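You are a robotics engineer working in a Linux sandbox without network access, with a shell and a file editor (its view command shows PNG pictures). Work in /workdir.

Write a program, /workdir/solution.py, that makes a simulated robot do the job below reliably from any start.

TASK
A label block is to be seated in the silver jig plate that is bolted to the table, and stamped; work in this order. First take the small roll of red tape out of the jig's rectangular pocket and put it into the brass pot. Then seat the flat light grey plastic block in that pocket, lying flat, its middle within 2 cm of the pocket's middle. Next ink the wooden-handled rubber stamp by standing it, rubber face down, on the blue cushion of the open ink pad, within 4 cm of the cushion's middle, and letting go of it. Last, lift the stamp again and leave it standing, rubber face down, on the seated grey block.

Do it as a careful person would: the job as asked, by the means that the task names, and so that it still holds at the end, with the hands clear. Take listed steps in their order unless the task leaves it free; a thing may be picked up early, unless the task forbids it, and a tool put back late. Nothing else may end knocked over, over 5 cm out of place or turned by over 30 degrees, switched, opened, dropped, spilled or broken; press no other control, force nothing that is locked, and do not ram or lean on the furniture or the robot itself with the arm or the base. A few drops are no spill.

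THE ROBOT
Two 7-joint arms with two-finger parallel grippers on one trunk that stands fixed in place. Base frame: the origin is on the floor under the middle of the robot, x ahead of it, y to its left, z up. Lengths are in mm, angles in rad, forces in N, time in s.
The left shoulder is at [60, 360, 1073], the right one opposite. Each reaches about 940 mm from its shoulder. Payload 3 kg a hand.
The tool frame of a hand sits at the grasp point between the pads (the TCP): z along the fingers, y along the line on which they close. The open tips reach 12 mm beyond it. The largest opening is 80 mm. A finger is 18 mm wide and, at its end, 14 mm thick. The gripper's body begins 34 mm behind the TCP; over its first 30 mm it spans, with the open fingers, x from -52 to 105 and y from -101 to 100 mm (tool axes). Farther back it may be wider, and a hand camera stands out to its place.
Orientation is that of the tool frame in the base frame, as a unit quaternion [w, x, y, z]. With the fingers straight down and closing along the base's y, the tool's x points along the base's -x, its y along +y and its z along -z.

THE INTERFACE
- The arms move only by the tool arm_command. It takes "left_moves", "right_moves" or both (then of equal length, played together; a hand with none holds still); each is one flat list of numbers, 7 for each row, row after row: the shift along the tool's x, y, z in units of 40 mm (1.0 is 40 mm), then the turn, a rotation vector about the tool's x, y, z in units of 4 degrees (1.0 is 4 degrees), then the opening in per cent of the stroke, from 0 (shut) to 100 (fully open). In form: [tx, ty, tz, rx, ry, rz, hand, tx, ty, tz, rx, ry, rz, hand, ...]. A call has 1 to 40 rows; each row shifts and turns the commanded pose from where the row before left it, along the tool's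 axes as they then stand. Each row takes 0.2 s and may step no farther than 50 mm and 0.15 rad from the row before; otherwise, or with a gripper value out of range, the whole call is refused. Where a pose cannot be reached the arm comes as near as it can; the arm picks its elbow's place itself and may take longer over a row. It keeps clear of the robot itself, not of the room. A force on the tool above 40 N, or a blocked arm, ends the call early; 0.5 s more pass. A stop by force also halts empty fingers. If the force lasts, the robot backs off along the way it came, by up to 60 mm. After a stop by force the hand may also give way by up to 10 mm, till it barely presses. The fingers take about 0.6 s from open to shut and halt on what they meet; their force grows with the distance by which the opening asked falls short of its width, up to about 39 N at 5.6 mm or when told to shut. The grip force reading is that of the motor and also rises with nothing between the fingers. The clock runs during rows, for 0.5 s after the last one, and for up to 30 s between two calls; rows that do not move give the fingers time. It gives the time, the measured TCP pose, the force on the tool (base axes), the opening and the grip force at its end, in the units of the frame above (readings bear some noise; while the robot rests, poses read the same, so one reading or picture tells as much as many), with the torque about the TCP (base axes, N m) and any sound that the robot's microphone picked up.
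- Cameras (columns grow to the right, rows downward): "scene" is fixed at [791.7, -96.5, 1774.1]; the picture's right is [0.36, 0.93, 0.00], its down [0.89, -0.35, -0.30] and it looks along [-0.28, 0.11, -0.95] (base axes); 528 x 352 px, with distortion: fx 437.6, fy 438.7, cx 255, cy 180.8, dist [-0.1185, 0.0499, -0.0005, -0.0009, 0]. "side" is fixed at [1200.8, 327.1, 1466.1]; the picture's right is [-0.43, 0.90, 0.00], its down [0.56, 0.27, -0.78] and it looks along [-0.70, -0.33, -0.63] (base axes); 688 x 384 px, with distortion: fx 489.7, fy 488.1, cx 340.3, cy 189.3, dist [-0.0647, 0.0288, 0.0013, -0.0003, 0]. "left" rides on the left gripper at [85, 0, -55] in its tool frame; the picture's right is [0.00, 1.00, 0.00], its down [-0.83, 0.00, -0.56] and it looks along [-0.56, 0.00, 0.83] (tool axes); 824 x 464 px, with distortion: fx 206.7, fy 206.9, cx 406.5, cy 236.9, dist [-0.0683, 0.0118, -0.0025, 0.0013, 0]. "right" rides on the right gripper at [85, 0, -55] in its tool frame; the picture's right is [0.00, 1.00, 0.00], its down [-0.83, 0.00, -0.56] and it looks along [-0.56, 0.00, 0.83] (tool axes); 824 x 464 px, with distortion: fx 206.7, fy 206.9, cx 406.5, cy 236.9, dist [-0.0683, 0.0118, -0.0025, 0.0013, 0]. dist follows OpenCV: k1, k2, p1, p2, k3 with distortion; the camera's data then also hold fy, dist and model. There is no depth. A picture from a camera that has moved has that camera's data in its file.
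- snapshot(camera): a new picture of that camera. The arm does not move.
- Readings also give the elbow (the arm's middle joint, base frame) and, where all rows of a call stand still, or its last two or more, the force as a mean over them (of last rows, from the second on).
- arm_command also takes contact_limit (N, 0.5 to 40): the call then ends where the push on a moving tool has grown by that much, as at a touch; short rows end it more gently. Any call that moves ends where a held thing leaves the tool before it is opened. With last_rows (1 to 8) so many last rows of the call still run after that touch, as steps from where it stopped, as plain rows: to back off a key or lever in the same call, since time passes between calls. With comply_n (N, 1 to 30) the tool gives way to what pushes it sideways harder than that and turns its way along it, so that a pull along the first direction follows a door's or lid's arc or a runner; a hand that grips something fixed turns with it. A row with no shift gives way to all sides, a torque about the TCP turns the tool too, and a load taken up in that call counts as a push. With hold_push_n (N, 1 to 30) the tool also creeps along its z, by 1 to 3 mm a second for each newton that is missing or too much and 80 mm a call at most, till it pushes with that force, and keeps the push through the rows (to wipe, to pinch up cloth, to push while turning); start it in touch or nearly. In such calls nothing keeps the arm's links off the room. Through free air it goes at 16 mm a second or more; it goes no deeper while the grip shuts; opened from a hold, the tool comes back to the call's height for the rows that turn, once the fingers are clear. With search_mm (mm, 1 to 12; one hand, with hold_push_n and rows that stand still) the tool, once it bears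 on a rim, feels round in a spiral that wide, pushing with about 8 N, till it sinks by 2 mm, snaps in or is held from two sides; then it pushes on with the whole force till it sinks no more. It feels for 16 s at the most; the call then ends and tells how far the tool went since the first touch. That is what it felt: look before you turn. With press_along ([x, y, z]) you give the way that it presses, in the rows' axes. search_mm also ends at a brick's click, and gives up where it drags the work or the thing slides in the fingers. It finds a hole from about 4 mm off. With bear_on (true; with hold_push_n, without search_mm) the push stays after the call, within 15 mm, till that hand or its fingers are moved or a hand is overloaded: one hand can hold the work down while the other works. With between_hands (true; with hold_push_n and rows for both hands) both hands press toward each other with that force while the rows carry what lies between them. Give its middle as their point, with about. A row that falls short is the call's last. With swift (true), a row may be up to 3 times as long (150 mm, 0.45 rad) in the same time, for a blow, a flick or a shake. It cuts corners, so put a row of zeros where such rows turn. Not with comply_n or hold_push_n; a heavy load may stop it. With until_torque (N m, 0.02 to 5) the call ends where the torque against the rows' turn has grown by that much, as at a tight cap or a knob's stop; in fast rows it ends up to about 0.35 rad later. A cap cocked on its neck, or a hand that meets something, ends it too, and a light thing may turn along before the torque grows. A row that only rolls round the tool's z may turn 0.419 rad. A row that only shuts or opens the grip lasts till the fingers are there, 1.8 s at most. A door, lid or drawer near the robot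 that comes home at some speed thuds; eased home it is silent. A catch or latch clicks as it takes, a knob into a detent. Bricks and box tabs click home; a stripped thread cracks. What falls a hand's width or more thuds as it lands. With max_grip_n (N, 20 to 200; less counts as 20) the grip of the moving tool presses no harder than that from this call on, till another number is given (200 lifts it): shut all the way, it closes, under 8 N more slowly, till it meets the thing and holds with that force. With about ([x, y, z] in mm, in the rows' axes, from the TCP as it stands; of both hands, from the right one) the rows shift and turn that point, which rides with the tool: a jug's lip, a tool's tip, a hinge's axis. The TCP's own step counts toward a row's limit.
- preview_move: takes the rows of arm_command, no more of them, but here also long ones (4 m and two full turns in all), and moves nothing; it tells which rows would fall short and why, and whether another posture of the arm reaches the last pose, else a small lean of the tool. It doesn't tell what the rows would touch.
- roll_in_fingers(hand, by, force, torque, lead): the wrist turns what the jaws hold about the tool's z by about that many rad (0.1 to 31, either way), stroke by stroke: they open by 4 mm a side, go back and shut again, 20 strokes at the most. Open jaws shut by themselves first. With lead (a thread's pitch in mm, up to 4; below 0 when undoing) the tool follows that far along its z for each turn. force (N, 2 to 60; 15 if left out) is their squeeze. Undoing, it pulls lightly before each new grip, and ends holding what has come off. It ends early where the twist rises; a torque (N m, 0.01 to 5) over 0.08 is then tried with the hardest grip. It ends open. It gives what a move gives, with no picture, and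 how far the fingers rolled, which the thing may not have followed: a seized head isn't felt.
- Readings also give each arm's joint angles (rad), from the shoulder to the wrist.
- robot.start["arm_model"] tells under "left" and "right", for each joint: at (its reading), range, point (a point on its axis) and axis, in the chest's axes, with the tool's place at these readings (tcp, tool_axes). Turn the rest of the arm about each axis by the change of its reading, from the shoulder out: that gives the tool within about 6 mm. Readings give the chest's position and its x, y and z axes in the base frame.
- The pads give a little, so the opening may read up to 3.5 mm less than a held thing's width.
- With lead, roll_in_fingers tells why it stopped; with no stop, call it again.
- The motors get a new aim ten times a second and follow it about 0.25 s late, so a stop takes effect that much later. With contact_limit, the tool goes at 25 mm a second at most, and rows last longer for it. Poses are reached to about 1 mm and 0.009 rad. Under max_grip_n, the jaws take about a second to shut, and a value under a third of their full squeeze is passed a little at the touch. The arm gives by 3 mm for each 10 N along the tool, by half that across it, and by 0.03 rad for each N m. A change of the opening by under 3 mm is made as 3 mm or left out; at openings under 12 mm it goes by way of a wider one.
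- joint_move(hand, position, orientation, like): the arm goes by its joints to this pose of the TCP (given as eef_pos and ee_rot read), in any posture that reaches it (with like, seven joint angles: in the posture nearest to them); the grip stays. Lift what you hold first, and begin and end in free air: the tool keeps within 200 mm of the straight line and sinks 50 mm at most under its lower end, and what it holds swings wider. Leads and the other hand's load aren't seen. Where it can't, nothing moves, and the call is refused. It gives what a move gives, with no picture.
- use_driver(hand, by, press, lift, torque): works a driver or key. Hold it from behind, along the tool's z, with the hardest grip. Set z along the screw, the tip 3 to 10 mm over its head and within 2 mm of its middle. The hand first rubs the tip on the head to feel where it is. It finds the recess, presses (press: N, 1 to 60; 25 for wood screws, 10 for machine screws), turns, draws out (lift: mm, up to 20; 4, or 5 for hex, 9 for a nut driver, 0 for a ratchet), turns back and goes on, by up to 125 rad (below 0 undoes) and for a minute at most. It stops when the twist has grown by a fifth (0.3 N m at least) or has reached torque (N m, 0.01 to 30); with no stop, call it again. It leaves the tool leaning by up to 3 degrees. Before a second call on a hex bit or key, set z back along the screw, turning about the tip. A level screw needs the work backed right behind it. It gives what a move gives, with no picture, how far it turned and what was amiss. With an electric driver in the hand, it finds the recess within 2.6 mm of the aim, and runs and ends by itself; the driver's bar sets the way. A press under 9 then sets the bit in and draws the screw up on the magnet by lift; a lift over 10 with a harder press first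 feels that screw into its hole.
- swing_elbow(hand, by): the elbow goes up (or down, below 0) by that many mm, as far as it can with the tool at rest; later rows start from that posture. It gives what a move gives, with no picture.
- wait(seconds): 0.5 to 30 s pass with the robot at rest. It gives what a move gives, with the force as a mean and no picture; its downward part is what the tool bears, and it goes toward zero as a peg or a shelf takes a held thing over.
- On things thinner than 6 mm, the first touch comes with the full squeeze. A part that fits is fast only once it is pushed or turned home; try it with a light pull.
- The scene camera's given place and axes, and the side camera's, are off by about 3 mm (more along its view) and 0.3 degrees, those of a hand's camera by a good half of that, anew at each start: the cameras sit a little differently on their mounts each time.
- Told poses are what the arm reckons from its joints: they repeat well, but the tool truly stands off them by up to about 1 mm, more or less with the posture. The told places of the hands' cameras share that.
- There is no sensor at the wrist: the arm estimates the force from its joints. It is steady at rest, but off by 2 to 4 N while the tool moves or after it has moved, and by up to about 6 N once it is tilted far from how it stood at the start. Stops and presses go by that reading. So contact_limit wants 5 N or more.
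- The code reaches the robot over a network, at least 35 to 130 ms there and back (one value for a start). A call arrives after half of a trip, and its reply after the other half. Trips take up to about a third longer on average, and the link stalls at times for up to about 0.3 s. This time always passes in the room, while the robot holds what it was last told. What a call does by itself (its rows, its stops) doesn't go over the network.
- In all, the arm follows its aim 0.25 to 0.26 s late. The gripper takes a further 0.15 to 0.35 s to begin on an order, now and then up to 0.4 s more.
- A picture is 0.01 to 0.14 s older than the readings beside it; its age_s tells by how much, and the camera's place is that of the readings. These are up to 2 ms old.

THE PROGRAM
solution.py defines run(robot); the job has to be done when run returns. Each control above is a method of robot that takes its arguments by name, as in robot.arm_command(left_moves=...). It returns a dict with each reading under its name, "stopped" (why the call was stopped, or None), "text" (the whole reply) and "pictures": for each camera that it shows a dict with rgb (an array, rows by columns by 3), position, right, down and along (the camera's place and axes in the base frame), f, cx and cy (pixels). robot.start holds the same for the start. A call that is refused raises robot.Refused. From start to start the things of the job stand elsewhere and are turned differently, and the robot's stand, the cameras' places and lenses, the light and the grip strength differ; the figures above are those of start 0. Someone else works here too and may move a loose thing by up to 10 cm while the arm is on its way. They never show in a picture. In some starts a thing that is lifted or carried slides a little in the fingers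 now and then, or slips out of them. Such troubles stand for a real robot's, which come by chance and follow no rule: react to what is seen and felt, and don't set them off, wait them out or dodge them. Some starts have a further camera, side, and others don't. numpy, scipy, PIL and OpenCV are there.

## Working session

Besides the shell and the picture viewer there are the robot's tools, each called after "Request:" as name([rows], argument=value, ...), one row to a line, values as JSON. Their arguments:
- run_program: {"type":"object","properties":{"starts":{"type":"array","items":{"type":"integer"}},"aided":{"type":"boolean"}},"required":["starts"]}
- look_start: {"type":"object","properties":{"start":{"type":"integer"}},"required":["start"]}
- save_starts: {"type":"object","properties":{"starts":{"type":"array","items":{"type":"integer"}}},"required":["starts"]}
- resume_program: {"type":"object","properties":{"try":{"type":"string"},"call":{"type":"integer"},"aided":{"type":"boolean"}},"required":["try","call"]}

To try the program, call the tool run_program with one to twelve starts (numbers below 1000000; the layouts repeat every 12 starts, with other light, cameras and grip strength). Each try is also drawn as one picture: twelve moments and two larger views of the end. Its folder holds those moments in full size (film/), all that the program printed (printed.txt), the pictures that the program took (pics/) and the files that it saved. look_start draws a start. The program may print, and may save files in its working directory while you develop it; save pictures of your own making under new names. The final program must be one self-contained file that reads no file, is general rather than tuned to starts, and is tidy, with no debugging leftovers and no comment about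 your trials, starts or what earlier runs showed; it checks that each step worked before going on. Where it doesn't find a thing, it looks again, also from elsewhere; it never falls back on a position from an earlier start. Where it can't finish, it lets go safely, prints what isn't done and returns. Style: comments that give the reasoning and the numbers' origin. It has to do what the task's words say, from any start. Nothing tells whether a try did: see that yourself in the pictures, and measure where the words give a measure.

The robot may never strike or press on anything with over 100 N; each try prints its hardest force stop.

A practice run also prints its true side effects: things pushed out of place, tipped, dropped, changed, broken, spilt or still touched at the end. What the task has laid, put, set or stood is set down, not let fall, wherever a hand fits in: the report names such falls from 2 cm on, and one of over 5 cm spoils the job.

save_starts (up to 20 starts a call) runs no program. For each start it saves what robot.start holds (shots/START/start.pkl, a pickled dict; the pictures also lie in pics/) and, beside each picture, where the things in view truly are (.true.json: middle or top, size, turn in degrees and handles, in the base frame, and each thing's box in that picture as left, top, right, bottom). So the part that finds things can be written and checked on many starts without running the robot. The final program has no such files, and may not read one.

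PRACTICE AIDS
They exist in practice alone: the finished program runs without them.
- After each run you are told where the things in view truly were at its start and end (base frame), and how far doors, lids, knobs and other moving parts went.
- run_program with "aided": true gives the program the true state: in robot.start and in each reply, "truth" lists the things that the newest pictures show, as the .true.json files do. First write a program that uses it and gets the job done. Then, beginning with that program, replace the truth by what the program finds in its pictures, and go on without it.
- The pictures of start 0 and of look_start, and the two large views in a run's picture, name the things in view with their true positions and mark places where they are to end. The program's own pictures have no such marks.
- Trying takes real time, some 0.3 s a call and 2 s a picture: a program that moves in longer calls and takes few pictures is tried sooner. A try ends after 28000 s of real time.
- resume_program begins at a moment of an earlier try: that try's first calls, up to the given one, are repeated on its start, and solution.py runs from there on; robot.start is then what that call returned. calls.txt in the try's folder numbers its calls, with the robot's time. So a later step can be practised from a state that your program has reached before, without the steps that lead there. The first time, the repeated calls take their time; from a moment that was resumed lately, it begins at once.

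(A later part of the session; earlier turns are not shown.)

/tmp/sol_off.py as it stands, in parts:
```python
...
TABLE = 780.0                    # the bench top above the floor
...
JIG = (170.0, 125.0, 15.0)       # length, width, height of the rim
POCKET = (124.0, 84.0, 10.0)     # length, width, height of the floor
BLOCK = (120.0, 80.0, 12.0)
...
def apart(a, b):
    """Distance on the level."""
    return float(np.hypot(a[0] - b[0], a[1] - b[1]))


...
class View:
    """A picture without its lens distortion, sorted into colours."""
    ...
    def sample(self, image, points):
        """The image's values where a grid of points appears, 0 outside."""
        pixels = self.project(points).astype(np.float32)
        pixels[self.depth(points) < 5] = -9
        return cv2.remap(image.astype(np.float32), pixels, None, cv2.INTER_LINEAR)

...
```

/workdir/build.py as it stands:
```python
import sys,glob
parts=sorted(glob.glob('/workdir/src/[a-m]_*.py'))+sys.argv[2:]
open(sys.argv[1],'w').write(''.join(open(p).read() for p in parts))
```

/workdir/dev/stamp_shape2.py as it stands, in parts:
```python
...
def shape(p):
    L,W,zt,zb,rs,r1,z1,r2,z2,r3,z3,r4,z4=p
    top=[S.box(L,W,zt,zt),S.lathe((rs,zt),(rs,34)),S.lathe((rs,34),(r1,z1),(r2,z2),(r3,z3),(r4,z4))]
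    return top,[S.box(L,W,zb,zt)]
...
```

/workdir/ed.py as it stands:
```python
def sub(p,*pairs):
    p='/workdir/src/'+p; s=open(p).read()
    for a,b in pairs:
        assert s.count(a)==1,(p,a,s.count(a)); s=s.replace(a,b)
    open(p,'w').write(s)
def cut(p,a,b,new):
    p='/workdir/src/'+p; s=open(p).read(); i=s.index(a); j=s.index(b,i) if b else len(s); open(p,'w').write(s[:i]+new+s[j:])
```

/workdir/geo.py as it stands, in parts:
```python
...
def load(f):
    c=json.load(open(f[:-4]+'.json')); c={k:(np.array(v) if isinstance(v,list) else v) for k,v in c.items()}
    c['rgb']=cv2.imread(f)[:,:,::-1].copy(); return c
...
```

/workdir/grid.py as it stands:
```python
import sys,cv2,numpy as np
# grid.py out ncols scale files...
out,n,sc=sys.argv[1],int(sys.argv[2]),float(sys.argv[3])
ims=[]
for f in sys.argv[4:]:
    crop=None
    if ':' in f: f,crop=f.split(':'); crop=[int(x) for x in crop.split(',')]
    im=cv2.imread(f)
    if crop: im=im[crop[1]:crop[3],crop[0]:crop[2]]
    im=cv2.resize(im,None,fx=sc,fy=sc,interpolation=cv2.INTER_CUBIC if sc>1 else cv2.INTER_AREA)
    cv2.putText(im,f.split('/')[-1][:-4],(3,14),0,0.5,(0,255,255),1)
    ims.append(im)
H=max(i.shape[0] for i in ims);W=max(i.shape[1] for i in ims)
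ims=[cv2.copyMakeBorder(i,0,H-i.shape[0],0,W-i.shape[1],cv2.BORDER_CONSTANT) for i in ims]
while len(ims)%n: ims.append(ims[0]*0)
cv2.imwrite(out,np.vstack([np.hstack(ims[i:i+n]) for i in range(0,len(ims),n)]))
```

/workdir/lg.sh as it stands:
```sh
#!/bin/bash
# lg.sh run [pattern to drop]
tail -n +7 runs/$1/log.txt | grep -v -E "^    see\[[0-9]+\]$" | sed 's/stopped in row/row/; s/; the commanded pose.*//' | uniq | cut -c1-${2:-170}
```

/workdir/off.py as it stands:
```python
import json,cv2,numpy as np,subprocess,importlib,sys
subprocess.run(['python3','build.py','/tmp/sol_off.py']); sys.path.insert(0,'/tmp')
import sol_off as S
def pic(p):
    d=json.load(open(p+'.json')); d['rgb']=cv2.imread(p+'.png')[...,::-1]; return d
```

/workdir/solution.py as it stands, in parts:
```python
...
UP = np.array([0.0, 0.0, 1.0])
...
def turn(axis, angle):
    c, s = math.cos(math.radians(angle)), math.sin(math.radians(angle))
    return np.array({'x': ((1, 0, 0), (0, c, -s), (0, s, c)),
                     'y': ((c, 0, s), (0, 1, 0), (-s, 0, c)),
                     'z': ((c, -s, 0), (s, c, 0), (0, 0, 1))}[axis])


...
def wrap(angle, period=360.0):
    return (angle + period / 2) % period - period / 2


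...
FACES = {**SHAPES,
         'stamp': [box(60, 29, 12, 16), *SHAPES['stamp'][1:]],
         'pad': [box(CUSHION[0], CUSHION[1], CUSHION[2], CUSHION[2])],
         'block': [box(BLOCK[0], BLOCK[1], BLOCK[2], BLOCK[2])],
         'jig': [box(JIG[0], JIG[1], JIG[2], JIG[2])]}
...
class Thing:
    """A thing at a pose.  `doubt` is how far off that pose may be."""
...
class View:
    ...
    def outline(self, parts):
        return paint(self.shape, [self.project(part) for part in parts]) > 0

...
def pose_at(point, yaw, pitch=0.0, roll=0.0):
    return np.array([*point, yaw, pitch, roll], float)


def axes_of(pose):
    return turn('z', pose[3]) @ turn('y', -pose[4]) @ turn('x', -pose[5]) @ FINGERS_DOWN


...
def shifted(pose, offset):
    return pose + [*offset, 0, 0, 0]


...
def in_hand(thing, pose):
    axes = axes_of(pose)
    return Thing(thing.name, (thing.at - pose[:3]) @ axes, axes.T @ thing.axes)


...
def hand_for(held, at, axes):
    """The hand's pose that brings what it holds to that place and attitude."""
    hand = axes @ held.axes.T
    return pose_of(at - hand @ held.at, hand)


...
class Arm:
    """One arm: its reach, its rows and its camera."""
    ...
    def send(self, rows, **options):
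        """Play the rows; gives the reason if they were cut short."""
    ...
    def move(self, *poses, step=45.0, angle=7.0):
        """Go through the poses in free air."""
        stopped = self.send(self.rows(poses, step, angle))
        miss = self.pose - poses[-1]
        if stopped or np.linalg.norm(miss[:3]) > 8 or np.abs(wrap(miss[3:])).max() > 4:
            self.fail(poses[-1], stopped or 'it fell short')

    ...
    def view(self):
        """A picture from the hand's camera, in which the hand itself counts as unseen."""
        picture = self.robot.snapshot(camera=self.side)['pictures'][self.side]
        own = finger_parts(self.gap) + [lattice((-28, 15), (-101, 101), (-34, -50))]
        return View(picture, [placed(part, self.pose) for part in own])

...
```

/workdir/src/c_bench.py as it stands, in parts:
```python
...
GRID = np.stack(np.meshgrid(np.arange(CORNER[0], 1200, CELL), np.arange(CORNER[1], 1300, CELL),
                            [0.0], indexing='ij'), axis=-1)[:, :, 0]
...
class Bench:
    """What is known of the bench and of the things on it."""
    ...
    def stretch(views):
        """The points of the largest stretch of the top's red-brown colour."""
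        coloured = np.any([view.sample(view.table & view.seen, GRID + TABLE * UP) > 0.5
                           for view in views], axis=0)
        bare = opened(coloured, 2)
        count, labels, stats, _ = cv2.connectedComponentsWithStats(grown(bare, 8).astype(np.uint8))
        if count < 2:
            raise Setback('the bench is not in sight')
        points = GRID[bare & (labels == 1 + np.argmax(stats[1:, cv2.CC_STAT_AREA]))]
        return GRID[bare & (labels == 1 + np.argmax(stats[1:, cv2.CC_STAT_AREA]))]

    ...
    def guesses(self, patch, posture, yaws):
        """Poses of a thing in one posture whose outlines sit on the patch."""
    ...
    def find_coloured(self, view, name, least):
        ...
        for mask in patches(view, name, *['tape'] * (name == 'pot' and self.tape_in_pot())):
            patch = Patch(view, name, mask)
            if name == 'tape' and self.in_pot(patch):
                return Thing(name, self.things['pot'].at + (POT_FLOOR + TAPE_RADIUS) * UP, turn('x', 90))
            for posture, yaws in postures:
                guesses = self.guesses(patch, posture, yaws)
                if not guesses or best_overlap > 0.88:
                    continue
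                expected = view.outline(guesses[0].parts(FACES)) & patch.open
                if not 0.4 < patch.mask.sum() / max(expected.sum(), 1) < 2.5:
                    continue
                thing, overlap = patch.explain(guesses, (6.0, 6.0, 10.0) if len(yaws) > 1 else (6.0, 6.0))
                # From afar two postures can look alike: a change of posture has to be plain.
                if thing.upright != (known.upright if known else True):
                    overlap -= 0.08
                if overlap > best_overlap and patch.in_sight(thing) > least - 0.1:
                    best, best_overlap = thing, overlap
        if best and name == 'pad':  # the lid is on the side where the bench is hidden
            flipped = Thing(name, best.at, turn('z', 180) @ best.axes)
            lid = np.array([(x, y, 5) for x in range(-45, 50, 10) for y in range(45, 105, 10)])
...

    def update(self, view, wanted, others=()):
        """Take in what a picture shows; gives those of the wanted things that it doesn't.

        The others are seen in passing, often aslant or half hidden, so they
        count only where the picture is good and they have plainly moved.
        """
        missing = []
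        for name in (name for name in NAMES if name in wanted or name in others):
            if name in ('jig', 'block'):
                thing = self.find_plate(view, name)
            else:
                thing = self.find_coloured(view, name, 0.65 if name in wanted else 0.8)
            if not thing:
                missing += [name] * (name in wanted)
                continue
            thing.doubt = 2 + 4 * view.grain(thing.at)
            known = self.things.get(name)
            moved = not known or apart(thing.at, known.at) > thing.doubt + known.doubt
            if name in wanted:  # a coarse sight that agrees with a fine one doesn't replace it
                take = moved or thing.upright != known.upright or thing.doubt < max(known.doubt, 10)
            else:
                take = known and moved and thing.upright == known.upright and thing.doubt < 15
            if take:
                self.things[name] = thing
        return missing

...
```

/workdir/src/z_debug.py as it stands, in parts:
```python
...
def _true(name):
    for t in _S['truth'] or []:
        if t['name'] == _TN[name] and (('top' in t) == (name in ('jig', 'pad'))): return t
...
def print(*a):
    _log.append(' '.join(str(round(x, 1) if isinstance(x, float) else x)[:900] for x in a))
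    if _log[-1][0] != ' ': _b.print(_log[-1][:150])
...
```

```bash
cd /workdir; python3 grid.py /tmp/a.png 2 1 runs/015_start7/pics/068_right.png runs/015_start7/pics/072_right.png runs/015_start7/film/10_110s.png runs/015_start7/film/11_117s.png; grep -n "" runs/015_start7/calls.txt | tail -8; cat runs/015_start7/printed.txt | tail -20; ./lg.sh 015_start5 | tail -120
```

```text
56:56 103.8 s preview_move
57:57 106.8 s arm_command
58:58 106.8 s snapshot
59:59 108.9 s arm_command
60:60 110.0 s arm_command
61:61 111.0 s arm_command
62:62 113.3 s arm_command
63:63 116.6 s arm_command
robot))
         ~~~~^^^^^^^^^^^^^^^
  File "solution.py", line 1763, in _exp
    hand, laying = job.bring_block_to_edge(); job.scoop(hand.arm, hand.s
END t 116.6 calls 63 cpu 16
    see[8] | pad e[-7.6  4.3] -0.1d ±13 | jig e[-7.4  5. ] -0.1d ±12 | block e[-6.9  5.3] -0.2d ±12 | pot e[-4.5  4.1] ±13 | tape e[-7.3  4. ] ±12 | stamp e[-4.4  6. ] 2.
  > survey [8] t=8
    see[9] | block e[-6.9  5.3] -0.1d ±12 | pot e[-5.   4.2] ±13 | stamp e[-4.4  5.8] 2.4d ±13
  > transfer [9] t=8 tape pot
    see[12] | tape e[2.2 0.6] ±5
  > pick [13] t=19 right [ 256.7 -611.   811.5   60.    30.     0. ]
  > set_down [17] t=26 right
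      true tape [ 450. -577.  837.] yaw -180 tilt 90  [20]
    hold tape moved [2.  0.  3.6] -0.2d err [ 0.   4.5 -1.1] tilt 90 true 90
    touch [22] short by [ 0.7 -0.1  4. ]
      true tape [ 421. -580.  811.] yaw 0 tilt 90  [25]
    see[25] | tape e[0.3 3.8] ±5 LYING
  > transfer [25] t=39 tape pot
      true tape [ 419. -580.  811.] yaw 0 tilt 90  [28]
    see[28] | tape e[ 0.4 -0.7] ±5 LYING
  > pick [29] t=45 right [ 419.4 -580.7  837.     0.5    0.     0. ]
  > set_down [33] t=52 right
      true tape [ 527. -468.  907.] yaw 1 tilt 91  [36]
    hold tape  err [-0.9  0.   0.8] tilt 90 true 91
    see[36] | pot e[ 2.4 -0.5] ±7
    touch [38] short by [-0.  -0.6  6.2]
      true tape [ 535. -473.  815.] yaw 0 tilt 90  [41]
    see[41] | tape e[-1.6  0.5] ±6 LYING
    see[44] | jig e[ 2.7 -0.4] 0.2d ±6
    see[48] | block e[1.3 0.5] 0.3d ±6
  > press [48] t=74 [ 436.5 -291.8  780. ] 45.1
      hop right off 2
    see[53] | block e[3.2 3.2] 0.1d ±5
    touch [57] short by [0.1 0.6 5.5]
    rubbed dz -0.1
      true block [ 433. -296.  786.] yaw -134 tilt 0  [62]
    see[62] | block e[2.9 3. ] -0.1d ±6
  > scoop [62] t=101 right -1
      hop right off 2
  > lay [73] t=121 right [ 251.  -601.7  856.6 -134.8    0.    36. ]
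    touch [76] short by [-0.3  0.7  5.6]
      true block [ 247. -592.  801.] yaw 45 tilt 0  [86]
  > press [86] t=141 [ 247.8 -598.5  795. ] 45.2
      hop right off 4
    touch [95] short by [-0.1 -0.3  5.4]
    rubbed dz -0.1
      hop right off 1
      true block [ 247. -596.  801.] yaw 45 tilt 0  [102]
  > press [102] t=169 [ 257.6 -591.4  795. ] 51.2
      hop right off 3
      STOP 111 row 8 (right hand): the force on the tool passed its limit at 40 N (the readings are from after the stop)
    touch [111] short by [ 0.3 -0.2  5.3]
    rubbed dz -0.0
      hop right off 1
      true block [ 256. -593.  801.] yaw 50 tilt 0  [118]
  > press [118] t=193 [ 237.9 -602.8  795. ] 33.2
      hop right off 4
    touch [127] short by [ 0.5 -0.4  5.2]
    rubbed dz -0.4
      hop right off 1
      true block [ 240. -596.  799.] yaw 45 tilt 5  [134]
  > press [134] t=218 [ 277.5 -597.   795. ] 65.2
      hop right off 4
    touch [143] short by [-0.3 -0.6  7. ]
    rubbed dz -3.2
      hop right off 0
      true block [ 255. -605.  798.] yaw 45 tilt 4  [150]
  > press [150] t=244 [ 259.2 -629.6  795. ] 49.2
      hop right off 3
    touch [159] short by [0.8 0.1 6.7]
    rubbed dz -5.0
      hop right off 1
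      true block [ 255. -610.  796.] yaw 46 tilt 0  [166]
  > press [166] t=270 [ 280.4 -630.9  795. ] 37.2
      hop right off 3
    touch [175] short by [-0.1 -0.4  5.3]
      STOP 176 row 5 (right hand): the force on the tool passed its limit at 40 N (the readings are from after the stop)
x the right arm does not get through: row 5 (right hand): the force on the tool passed its limit at 40 N (the readings are from after the stop)
      hop right off 2
  > press [183] t=296 [ 282.3 -576.5  795. ] 48.2
      hop right off 3
    touch [192] short by [ 0.  -0.5  5.2]
    rubbed dz -5.0
      hop right off 1
      true block [ 256. -607.  796.] yaw 45 tilt 0  [199]
  > press [199] t=323 [ 259.8 -599.2  795. ] 47.2
      hop right off 4
    touch [208] short by [-0.1  0.   5.5]
    rubbed dz -4.6
      hop right off 2
  > press [215] t=348 [ 257.7 -608.4  795. ] 45.2
      hop right off 3
    touch [224] short by [0.7 0.3 5.3]
    rubbed dz -4.8
      hop right off 1
END t 376.2 calls 233 cpu 24
```

View /tmp/a.png

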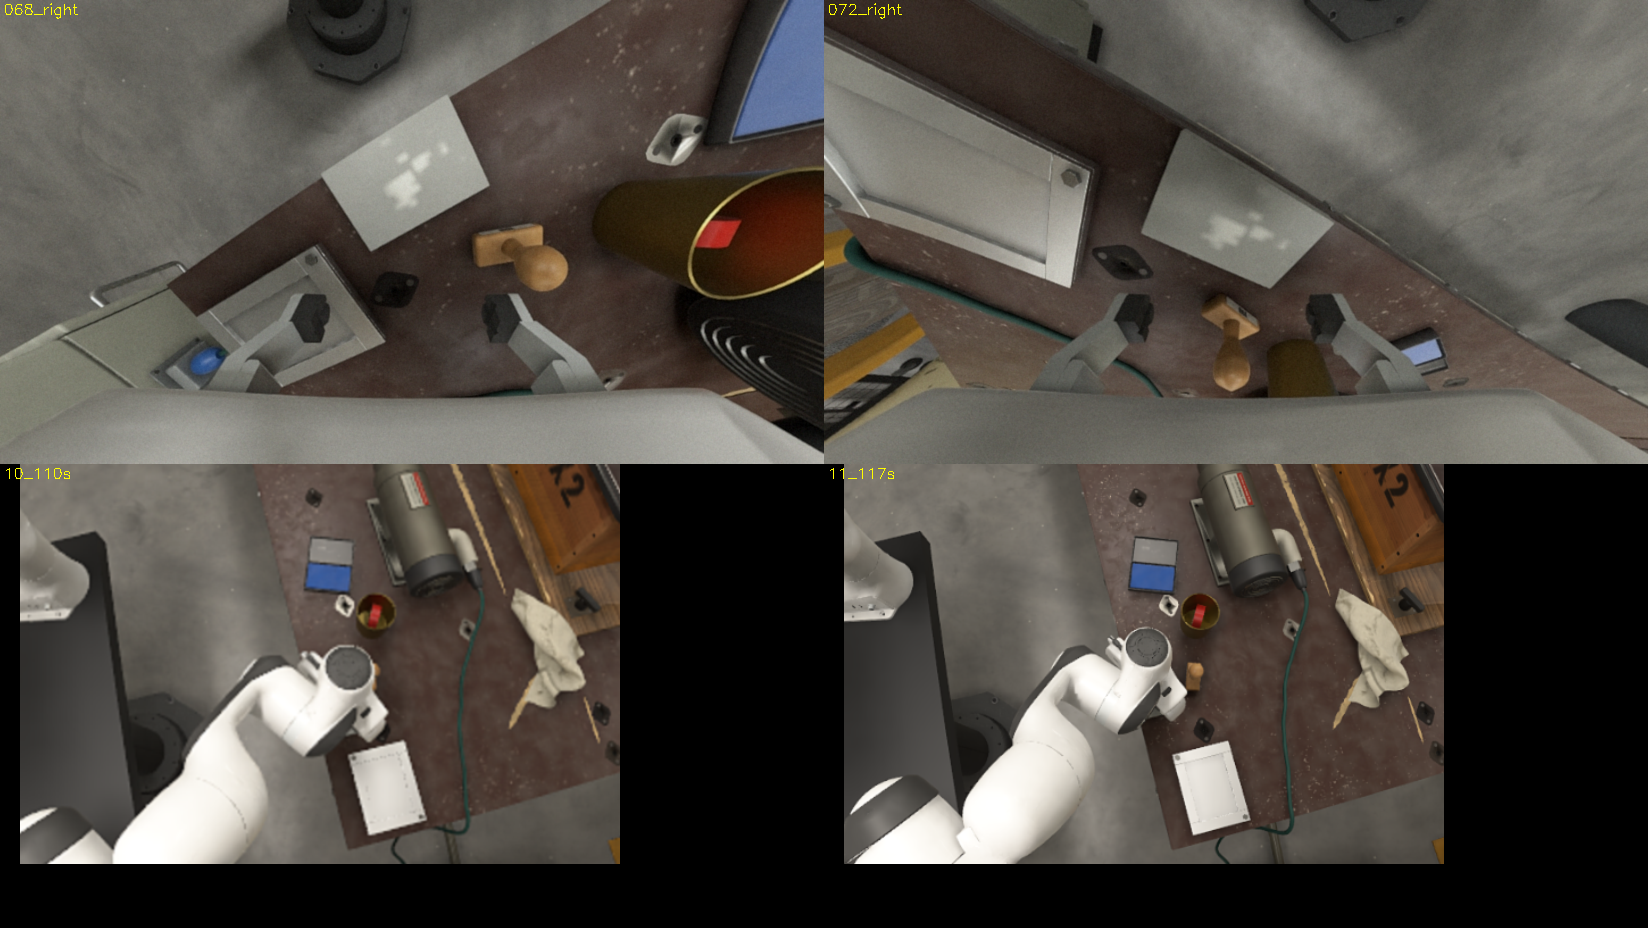

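```bash
cd /workdir; python3 - <<'E'
from ed import *
sub('c_bench.py',("""                expected = view.outline(guesses[0].parts(FACES)) & patch.open
                if not 0.4 < patch.mask.sum() / max(expected.sum(), 1) < 2.5:
                    continue
""","""                sizes = [(view.outline(guess.parts(FACES)) & patch.open).sum() for guess in guesses]
                if not 0.4 * min(sizes) < patch.mask.sum() < 2.5 * max(sizes):
                    continue
"""))
E
cat > dev/x_rub.py <<'E'

def _exp(robot):
    arm = Arm(robot, 'right'); arm.opening = arm.gap
    robot.snapshot(camera='right'); t = _true('block')
    block = Thing('block', (*t['centre'][:2], 780), turn('z', t['yaw']))
    goal = Thing('block', (614.6, -54.5, 780), turn('z', t['yaw'] + wrap(89.8 - t['yaw'], 180)))
    pose = arm.pose; change = hand_for(in_hand(block, pose), goal.at, goal.axes) - pose; change[3] = wrap(change[3])
    print('pose', pose, 'change', change, 'gap', arm.gap, 'joints', np.degrees(arm.joints), arm.reading['right_force'])
    rows = arm.rows([pose + change], 5.0, 3.0); print(len(rows))
    for k in range(0, len(rows), 3):
        s = arm.send(rows[k:k + 3], hold_push_n=6.0, press_along=(-UP @ axes_of(arm.pose)).tolist())
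        print(k, s, arm.pose, np.array(arm.reading['right_force']), np.array(arm.reading['right_ft_torque']), np.degrees(arm.joints), arm.gap)
        robot.snapshot(camera='right')
    print(arm.reading['text'])
_run = _exp
E
python3 build.py solution.py src/z_debug.py dev/x_rub.py
```

```text
(no output)
```

Request:
resume_program(try="015_start7", call=62, aided=true)

```text
start 7: the program ran to its end; ended at 119 s after 11 calls; force stops 0; side effects: coupon is still touched; picture: runs/016_start7/film.png
truly, at the start (base frame, mm): insulating tape middle [708.0, -319.0, 799.0], turned 152.0 degrees; brass oil pot middle [778.0, 60.0, 820.0], turned 51.0 degrees; plastic test coupon middle [639.0, -114.0, 786.0], turned -90.0 degrees; pocket of the coupon jig top [710.0, -300.0, 790.0], turned -90.0 degrees; rubber stamp middle [737.0, -61.0, 819.0], turned -109.0 degrees; ink pad top [709.0, 192.0, 794.0], turned -20.0 degrees; ink pad middle [721.0, 226.0, 788.0], turned -20.0 degrees; spindle tool middle [949.0, 273.0, 849.0], turned 43.0 degrees
truly, at the end (base frame, mm): insulating tape middle [779.0, 61.0, 814.0], turned -120.0 degrees; brass oil pot middle [778.0, 60.0, 820.0], turned 51.0 degrees; plastic test coupon middle [617.0, -58.0, 786.0], turned -91.0 degrees; pocket of the coupon jig top [710.0, -300.0, 790.0], turned -90.0 degrees; rubber stamp middle [737.0, -61.0, 819.0], turned -109.0 degrees; ink pad top [709.0, 192.0, 794.0], turned -20.0 degrees; ink pad middle [721.0, 226.0, 788.0], turned -20.0 degrees; spindle cord middle [841.0, -367.0, 607.0]; spindle tool middle [949.0, 273.0, 849.0], turned 43.0 degrees
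truly, parts that move: green start button slides from 0 (shut) to 5 (open) mm: -0 at the start, -0 to -0 on the way, -0 at the end; red stop button slides from 0 (shut) to 5 (open) mm: -0 at the start, -0 to -0 on the way, -0 at the end; speed dial turns from 0 (shut) to 270 (open) degrees: 90 at the start, 90 to 90 on the way, 90 at the end
pose [ 647.9 -112.8  804.1   29.4   -0.1   -0. ] change [-24.4  59.5   0.   -0.2  -0.    0. ] gap 66.0 joints [  0.4  40.6  23.5 105.6 -24.5  38.9   8
13
0 None [642.5 -99.7 804.4  29.4   0.   -0. ] [-0.3 -3.7  7.1] [ 0.2 -0.1  0.1] [  1.6  40.7  23.5 105.6 -24.5  38.8  10. ] 65.8
3 None [637.1 -86.4 804.   29.4   0.   -0. ] [ 0.8 -2.5  7.2] [ 0.2 -0.1  0. ] [  2.9  40.7  23.6 105.5 -24.6  38.9  11.4] 66.0
6 None [631.  -73.  804.2  28.9   0.   -0. ] [ 1.7 -3.2  5.6] [ 0.1 -0.  -0.1] [  4.3  40.8  23.5 105.3 -24.5  38.9  13.2] 66.0
9 None [625.9 -58.2 804.1  29.    0.   -0. ] [ 1.6 -2.6  5.6] [ 0.1 -0.1  0.1] [  5.8  41.1  23.5 104.9 -24.5  39.1  14.5] 66.0
12 None [623.7 -53.7 804.1  29.    0.   -0. ] [ 1.  -2.6  5.9] [ 0.1 -0.1  0.1] [  6.2  41.1  23.5 104.8 -24.6  39.1  14.9] 66.0
time_s: 119.2
left_eef_pos: [356.1, 630.7, 1149.4]
left_ee_rot: [-0.001, -0.175, 0.985, -0.003]
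left_force: [0.2, -0.5, -0.7]
left_ft_torque: [0.0, 0.
END t 119.2 calls 11 cpu 1
```

```bash
cd /workdir; cat > dev/x_rub.py <<'E'

def _exp(robot):
    arm = Arm(robot, 'right'); arm.opening = arm.gap
    pose = arm.pose; change = np.array([-24.4, 59.5, 0, -0.2, 0, 0])
    for k in range(8):
        goal = pose + change * ((k + 1) % 2); goal[2] = arm.pose[2]
        s = arm.send(arm.rows([goal], 5.0, 3.0), hold_push_n=6.0, press_along=(-UP @ axes_of(arm.pose)).tolist())
        print(k, s, arm.pose, np.array(arm.reading['right_force']))
        robot.snapshot(camera='right')
        if s: _b.print(arm.reading['text']); break
_run = _exp
E
python3 build.py solution.py src/z_debug.py dev/x_rub.py
```

```text
(no output)
```

Request:
resume_program(try="015_start7", call=62, aided=true)

```text
start 7: the program ran to its end; ended at 116 s after 2 calls; force stops 1, the hardest at 40 N; side effects: none; picture: runs/017_start7/film.png
truly, at the start (base frame, mm): insulating tape middle [708.0, -319.0, 799.0], turned 152.0 degrees; brass oil pot middle [778.0, 60.0, 820.0], turned 51.0 degrees; plastic test coupon middle [639.0, -114.0, 786.0], turned -90.0 degrees; pocket of the coupon jig top [710.0, -300.0, 790.0], turned -90.0 degrees; rubber stamp middle [737.0, -61.0, 819.0], turned -109.0 degrees; ink pad top [709.0, 192.0, 794.0], turned -20.0 degrees; ink pad middle [721.0, 226.0, 788.0], turned -20.0 degrees; spindle tool middle [949.0, 273.0, 849.0], turned 43.0 degrees
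truly, at the end (base frame, mm): insulating tape middle [779.0, 61.0, 814.0], turned -120.0 degrees; brass oil pot middle [778.0, 60.0, 820.0], turned 51.0 degrees; plastic test coupon middle [628.0, -84.0, 786.0], turned -90.0 degrees; pocket of the coupon jig top [710.0, -300.0, 790.0], turned -90.0 degrees; rubber stamp middle [737.0, -61.0, 819.0], turned -109.0 degrees; ink pad top [709.0, 192.0, 794.0], turned -20.0 degrees; ink pad middle [721.0, 226.0, 788.0], turned -20.0 degrees; spindle cord middle [841.0, -367.0, 607.0]
0 stopped in row 10 (right hand): the force on the tool passed its limit at 40 N (the readings are from after the stop); the commanded pose is now the
time_s: 115.7
left_eef_pos: [356.0, 630.7, 1149.4]
left_ee_rot: [-0.001, -0.175, 0.984, -0.003]
left_force: [0.0, -0.7, -0.4]
left_ft_torque: [0.03, 0.04, 0.08]
left_finger_gap: 25.5
left_grasp_force: 0.1
left_joint angles: [-0.213, -0.552, -0.44, 2.354, -0.229, 1.307, -0.18]
left_elbow: [-47.2, 373.1, 1381.0]
right_eef_pos: [633.5, -78.2, 804.3]
right_ee_rot: [-0.001, -0.254, 0.967, 0.0]
right_force: [0.5, -0.4, 1.5]
right_ft_torque: [0.04, 0.02, -0.06]
right_finger_gap: 66.0
right_grasp_force: 0.0
right_joint angles: [0.065, 0.712, 0.412, 1.838, -0.429, 0.681, 0.209]
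right_elbow: [321.0, -310.1, 1263.0]
right joints allow a turn about the tool's z of: [2.618, -4.189]
chest position: [-0.0, 0.2, 1073.2]
chest axes: [[1.0, 0.0, 0.0001], [0.0, 1.0, 0.0], [-0.0001, 0.0, 1.0]]
stops so far: 1, the hardest at 40 N
stopped in row 10 (right hand): the force on the tool passed its limit at 40 N (the readings are from after the stop); the commanded pose is now the measured one
END t 115.7 calls 2 cpu 1
```

```bash
cd /workdir; cat > dev/x_rub.py <<'E'

def _exp(robot):
    arm = Arm(robot, 'right'); arm.opening = arm.gap
    print('start', arm.pose, np.array(arm.reading['right_force']))
    arm.send(arm.rows([shifted(arm.pose, -2.5 * UP)], 5.0, 3.0))
    print('pressed', arm.pose, np.array(arm.reading['right_force']))
    pose = arm.pose; change = np.array([-24.4, 59.5, 0, -0.2, 0, 0])
    for k in range(12):
        goal = pose + change * ((k + 1) % 2); goal[2] = arm.pose[2]
        s = arm.send(arm.rows([goal], 5.0, 3.0))
        robot.snapshot(camera='right')
        print(k, s, arm.pose[:4], np.array(arm.reading['right_force']), np.array(_true('block')['centre']))
        if s: break
_run = _exp
E
python3 build.py solution.py src/z_debug.py dev/x_rub.py
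```

```text
(no output)
```

Request:
resume_program(try="015_start7", call=62, aided=true)

```text
start 7: the program ran to its end; ended at 135 s after 15 calls; force stops 1, the hardest at 40 N; side effects: coupon is still touched; picture: runs/018_start7/film.png
truly, at the start (base frame, mm): insulating tape middle [708.0, -319.0, 799.0], turned 152.0 degrees; brass oil pot middle [778.0, 60.0, 820.0], turned 51.0 degrees; plastic test coupon middle [639.0, -114.0, 786.0], turned -90.0 degrees; pocket of the coupon jig top [710.0, -300.0, 790.0], turned -90.0 degrees; rubber stamp middle [737.0, -61.0, 819.0], turned -109.0 degrees; ink pad top [709.0, 192.0, 794.0], turned -20.0 degrees; ink pad middle [721.0, 226.0, 788.0], turned -20.0 degrees; spindle tool middle [949.0, 273.0, 849.0], turned 43.0 degrees
truly, at the end (base frame, mm): insulating tape middle [779.0, 61.0, 814.0], turned -120.0 degrees; brass oil pot middle [778.0, 60.0, 820.0], turned 51.0 degrees; plastic test coupon middle [634.0, -99.0, 786.0], turned -90.0 degrees; pocket of the coupon jig top [710.0, -300.0, 790.0], turned -90.0 degrees; rubber stamp middle [737.0, -61.0, 819.0], turned -109.0 degrees; ink pad top [709.0, 192.0, 794.0], turned -20.0 degrees; ink pad middle [721.0, 226.0, 788.0], turned -20.0 degrees; spindle cord middle [841.0, -367.0, 607.0]
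start [ 647.9 -112.8  804.1   29.4   -0.1   -0. ] [0.7 0.5 0.7]
pressed [ 648.  -113.1  804.1   29.4    0.    -0. ] [ 0.9 -1.4  6.9]
0 None [624.3 -54.8 804.3  29. ] [ 2.4 -2.7  7.1] [616. -56. 786.]
1 None [ 646.7 -110.9  804.2   29.5] [-1.2  1.5  6.8] [ 639. -112.  786.]
2 None [625.  -55.7 804.   29.4] [ 2.7 -3.   6.3] [617. -57. 786.]
3 None [ 647.3 -110.6  804.1   29.5] [-1.6  2.7  7.1] [ 639. -112.  786.]
4 None [624.7 -55.1 804.1  29. ] [ 0.5 -2.3  7.5] [617. -56. 786.]
5 None [ 647.7 -112.1  804.2   29.5] [0.  2.4 6. ] [ 640. -113.  786.]
6 stopped in row 6 (right hand): the force on the tool passed its limit at 40 N (the readings are from after the stop); the commanded pose is now the 
END t 135.3 calls 15 cpu 1
```

```bash
cd /workdir; cat > dev/x_rub.py <<'E'

def _exp(robot):
    arm = Arm(robot, 'right'); arm.opening = arm.gap
    A, B = np.array([641., -114, 0]), np.array([622., -56, 0])
    for pitch, depth, yaw in ((0, 2.5, 29), (8, 2.5, 29), (0, 1.3, 29), (8, 1.3, 29), (0, 2.5, 0), (3, 2.5, 29)):
        n = stops = 0; where = []
        while n < 24:
            arm.move(shifted(arm.pose, 15 * UP)); robot.snapshot(camera='right'); c = np.array(_true('block')['centre'])
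            p = pose_at((c[0] + 8, c[1], 815), yaw, pitch); arm.move(p)
            arm.send(arm.rows([shifted(p, -15 * UP)], 4.0, 2.0), contact_limit=6.0)
            s = arm.reading['stopped']
            if '40 N' in s: where.append('feel')
            off = arm.pose[:3] - c
            s = arm.send(arm.rows([shifted(arm.pose, -depth * UP)], 5.0, 3.0))
            while n < 24 and not s:
                goal = arm.pose; goal[:2] = ((B, A)[n % 2] + off)[:2]; n += 1
                s = arm.send(arm.rows([goal], 5.0, 3.0)); f = np.array(arm.reading['right_force'])
            if s: stops += 1; where.append(s[11:18] + arm.reading['text'].split('hardest')[-1][:8])
        print('cfg', pitch, depth, yaw, 'stops', stops, where, f)
_run = _exp
E
python3 build.py solution.py src/z_debug.py dev/x_rub.py
```

```text
(no output)
```

Request:
resume_program(try="015_start7", call=62, aided=true)

```text
start 7: the program ran to its end; ended at 586 s after 174 calls; force stops 0; side effects: coupon is still touched; picture: runs/019_start7/film.png
truly, at the start (base frame, mm): insulating tape middle [708.0, -319.0, 799.0], turned 152.0 degrees; brass oil pot middle [778.0, 60.0, 820.0], turned 51.0 degrees; plastic test coupon middle [639.0, -114.0, 786.0], turned -90.0 degrees; pocket of the coupon jig top [710.0, -300.0, 790.0], turned -90.0 degrees; rubber stamp middle [737.0, -61.0, 819.0], turned -109.0 degrees; ink pad top [709.0, 192.0, 794.0], turned -20.0 degrees; ink pad middle [721.0, 226.0, 788.0], turned -20.0 degrees; spindle tool middle [949.0, 273.0, 849.0], turned 43.0 degrees
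truly, at the end (base frame, mm): insulating tape middle [779.0, 61.0, 814.0], turned -120.0 degrees; brass oil pot middle [778.0, 60.0, 820.0], turned 51.0 degrees; plastic test coupon middle [644.0, -116.0, 786.0], turned -83.0 degrees; pocket of the coupon jig top [710.0, -300.0, 790.0], turned -90.0 degrees; rubber stamp middle [737.0, -61.0, 819.0], turned -109.0 degrees; ink pad top [709.0, 192.0, 794.0], turned -20.0 degrees; ink pad middle [721.0, 226.0, 788.0], turned -20.0 degrees; spindle cord middle [841.0, -367.0, 607.0]
cfg 0 2.5 29 stops 0 [] [-1.4  2.9  6.1]
cfg 8 2.5 29 stops 0 [] [1.5 0.9 7.3]
cfg 0 1.3 29 stops 0 [] [1.4 1.8 2.9]
cfg 8 1.3 29 stops 0 [] [0.  0.7 3.5]
cfg 0 2.5 0 stops 0 [] [-2.3  2.8  8.4]
cfg 3 2.5 29 stops 0 [] [-0.5  3.4  8. ]
END t 585.8 calls 174 cpu 2
```

```bash
cd /workdir; cat > /tmp/t2.py <<'E'
import sys,pickle; sys.path.insert(0,'/workdir')
from off import *
np.set_printoptions(precision=1,suppress=True)
D=pickle.load(open(sys.argv[1],'rb')); ims=[]
for p,pose,gap,jat,jyaw,t in D:
    v=S.View(p); c=np.array(t['centre']); R=S.turn('z',jyaw)
    print((c-jat)@R, round(S.wrap(t['yaw']-jyaw,180),1), t['tilt'], (v.at-jat)@R)
    g=np.stack(np.meshgrid(np.arange(-110,110,.5),np.arange(85,-85,-.5),[23.]),-1)[:,:,0]@R.T+jat
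    raw=np.asarray(p['rgb'],np.float32); lens=np.array([[p['f'],0,p['cx']],[0,p['fy'],p['cy']],[0,0,1]])
    px,_=cv2.projectPoints(((g-v.at)@v.axes.T).reshape(-1,3),np.zeros(3),np.zeros(3),lens,np.array(p['dist']))
    ims.append(cv2.remap(raw,px.reshape(*g.shape[:2],2).astype(np.float32),None,cv2.INTER_CUBIC))
while len(ims)%4: ims.append(ims[0]*0)
cv2.imwrite('/tmp/a.png',np.vstack([np.hstack(ims[i:i+4]) for i in range(0,len(ims),4)])[...,::-1].clip(0,255).astype(np.uint8))
E
python3 /tmp/t2.py runs/015_start5/jig.pkl
```

```text
[209.4  73.5   6. ] -0.2 0 [ -2.   12.9 190.5]
[ 4.1 19.1 21. ] -0.2 0 [  2.    1.3 190. ]
[ 4.1 19.1 21. ] -0.2 0 [-43.5 -64.1 132.3]
[ 1.2 16.3 21. ] -0.2 0 [  1.1   0.5 190.8]
[ 1.2 16.3 21. ] -0.2 0 [-45.5 -66.2 133. ]
[ 9.7 12.  21. ] 4.8 0 [  1.4   1.  190.8]
[ 9.7 12.  21. ] 4.8 0 [-30.4 -75.  132.3]
[-3.7 21.3 19. ] -0.2 5 [  1.3   0.8 191. ]
[-3.7 21.3 19. ] -0.2 5 [-50.7 -60.7 131. ]
[ 0.5  4.3 18. ] -0.2 4 [  0.7   0.1 190.9]
[ 0.5  4.3 18. ] -0.2 4 [-47.6 -78.  129.2]
[-3.1  0.8 16. ] 0.8 0 [  1.    0.2 190.4]
[-3.1  0.8 16. ] 0.8 0 [-49.8 -83.5 127.6]
[-2.4  0.1 16. ] -0.2 0 [  1.5   0.9 190.7]
[-2.4  0.1 16. ] -0.2 0 [-49.9 -83.5 127.8]
[-0.2  2.2 16. ] -0.2 0 [  1.    0.1 189.9]
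[-0.2  2.2 16. ] -0.2 0 [-47.1 -80.1 128.3]
[-0.2  2.2 16. ] -0.2 0 [  1.    1.3 190.5]
[-0.2  2.2 16. ] -0.2 0 [-49.3 -80.4 128. ]
[-0.2  0.8 16. ] -0.2 0 [  1.    0.6 190.7]
```

View /tmp/a.png

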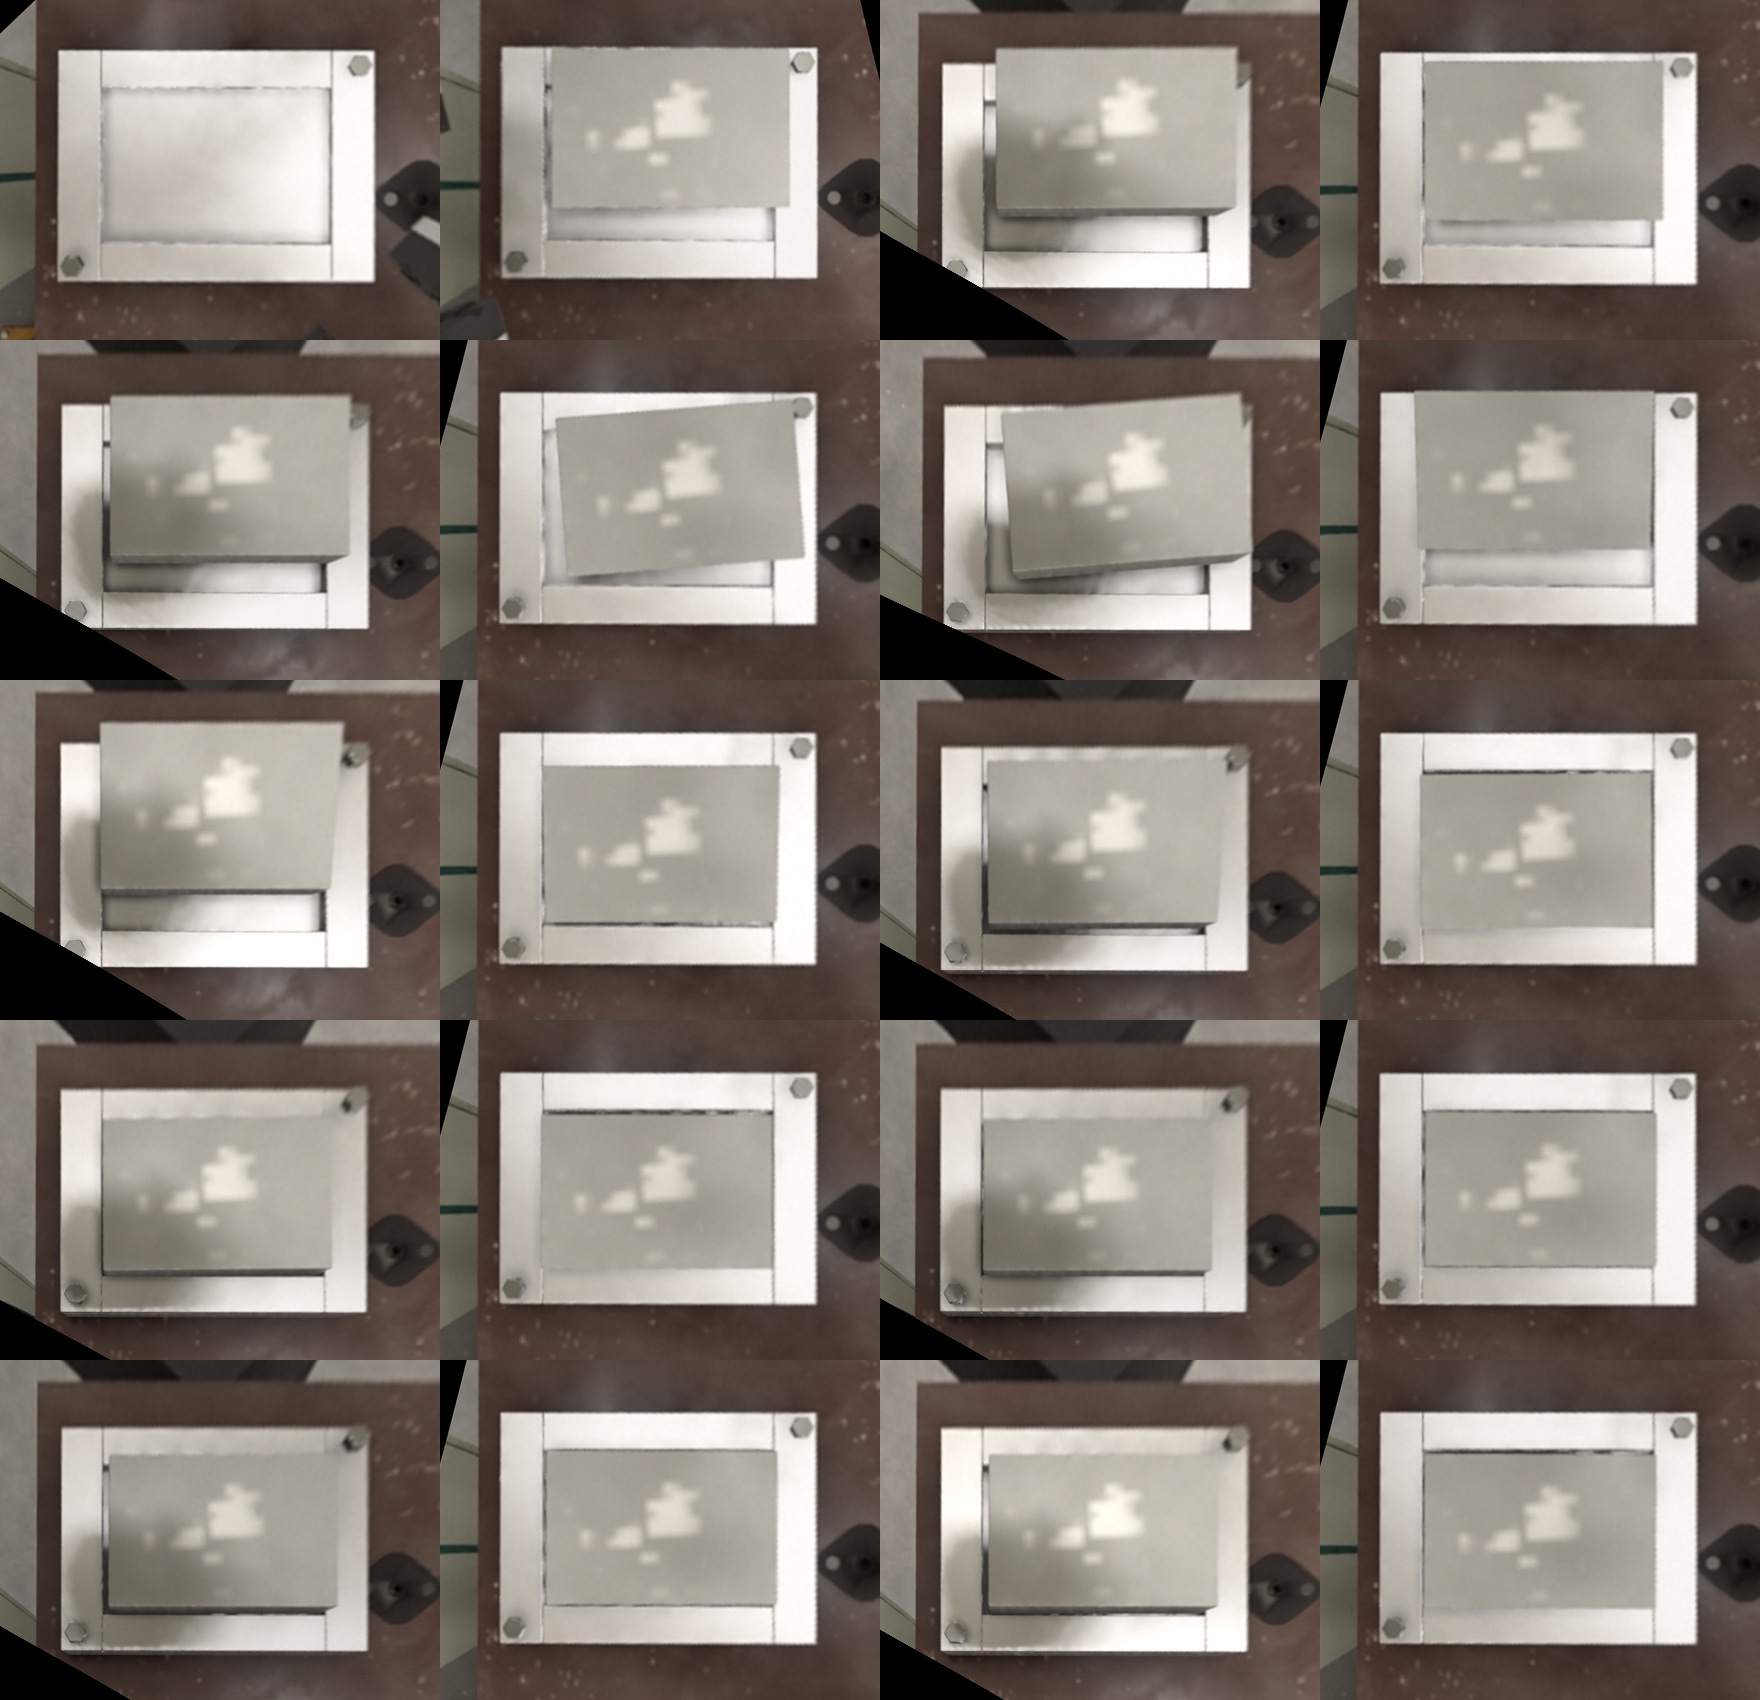

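```bash
cd /workdir; python3 - <<'E'
from ed import *
sub('c_bench.py',("""        points = GRID[bare & (labels == 1 + np.argmax(stats[1:, cv2.CC_STAT_AREA]))]
        return GRID""","""        return GRID"""),
("""    def update(self, view, wanted, others=()):""",'''    def find_on_jig(self, view):
        """The block on the jig, grey on grey, seen from straight above: the rectangle of its size
        with the most edges along its sides and the fewest within.  The empty pocket looks much
        the same, so only a touch tells that the block is there."""
        jig, best, best_score = self.things['jig'], None, -np.inf
        span = np.arange(-150.0, 151.0)  # a millimetre apart, midway between its heights when seated and not
        square = np.stack(np.meshgrid(span, span, [BLOCK[2] + (POCKET[2] + JIG[2]) / 2], indexing='ij'), axis=-1)[:, :, 0]
        sides = [np.full((int(across) + 1, int(along) - 8), -3 / across / along, np.float32)
                 for across, along in (BLOCK[:2], BLOCK[1::-1])]
        for kernel in sides:
            kernel[:5] = kernel[-5:] = 0
            kernel[[0, -1]] = 0.5 / kernel.shape[1]
        over_jig = np.abs(span) < 70
        for yaw in jig.yaw + np.arange(0, 180, 1.5):
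            grid = square @ turn('z', yaw).T + jig.at
            shade = cv2.GaussianBlur(view.sample(np.log(view.light + 4), grid), (0, 0), 0.8)
            # A faint edge counts nearly as much as a stark one, such as the jig's own outline.
            along, across = [np.tanh(np.abs(slope) / 0.015) for slope in np.gradient(shade)]
            score = cv2.filter2D(along, -1, sides[0]) + cv2.filter2D(across, -1, sides[1].T)
            score[~np.outer(over_jig, over_jig)] = -np.inf
            cell = np.unravel_index(np.argmax(score), score.shape)
            if score[cell] > best_score:
                best, best_score = Thing('block', (*grid[cell][:2], TABLE + JIG[2]), turn('z', yaw), 5.0), score[cell]
        self.dbg = best_score
        return best

    def update(self, view, wanted, others=()):'''))
E
cat > dev/t_jig.py <<'E'
import sys,pickle,time; sys.path.insert(0,'/workdir')
from off import *
np.set_printoptions(precision=1,suppress=True)
for f in sys.argv[1:]:
  for p,pose,gap,jat,jyaw,t in pickle.load(open(f,'rb')):
    v=S.View(p); c=np.array(t['centre']); R=S.turn('z',jyaw)
    if S.apart(v.at,jat)>30: continue
    b=S.Bench(); b.things['jig']=S.Thing('jig',jat,R); t0=time.time()
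    th=b.find_on_jig(v)
    print((c-jat)@R, round(S.wrap(t['yaw']-jyaw,180),1), t['tilt'],' found',((th.at-jat)@R)[:2],'err',((th.at-c)@R)[:2],round(S.wrap(th.yaw-t['yaw'],180),1),round(getattr(b,'dbg',0),2),round(time.time()-t0,1))
E
python3 dev/t_jig.py runs/015_start5/jig.pkl
```

```text
[209.4  73.5   6. ] -0.2 0  found [17.  3.] err [-192.4  -70.5] 0.2 0.2 1.6
[ 4.1 19.1 21. ] -0.2 0  found [ 3. 19.] err [-1.1 -0.1] 0.2 0.83 1.6
[ 1.2 16.3 21. ] -0.2 0  found [ 0.6 14. ] err [-0.6 -2.3] 1.7 0.83 1.6
[ 9.7 12.  21. ] 4.8 0  found [10.4 11.6] err [ 0.7 -0.5] -1.8 0.8 1.6
[-3.7 21.3 19. ] -0.2 5  found [-3. 19.] err [ 0.7 -2.3] 0.2 0.83 1.6
[ 0.5  4.3 18. ] -0.2 4  found [-0.  3.] err [-0.5 -1.3] 0.2 0.8 1.6
[-3.1  0.8 16. ] 0.8 0  found [-2.  -0.1] err [ 1.1 -0.8] 0.7 0.67 1.6
[-2.4  0.1 16. ] -0.2 0  found [-1. -1.] err [ 1.4 -1.1] 0.2 0.67 1.5
[-0.2  2.2 16. ] -0.2 0  found [-0.  1.] err [ 0.2 -1.2] 0.2 0.7 1.6
[-0.2  2.2 16. ] -0.2 0  found [0. 2.] err [ 0.2 -0.2] 0.2 0.7 1.6
[-0.2  0.8 16. ] -0.2 0  found [-1. -0.] err [-0.8 -0.8] 0.2 0.66 1.6
```

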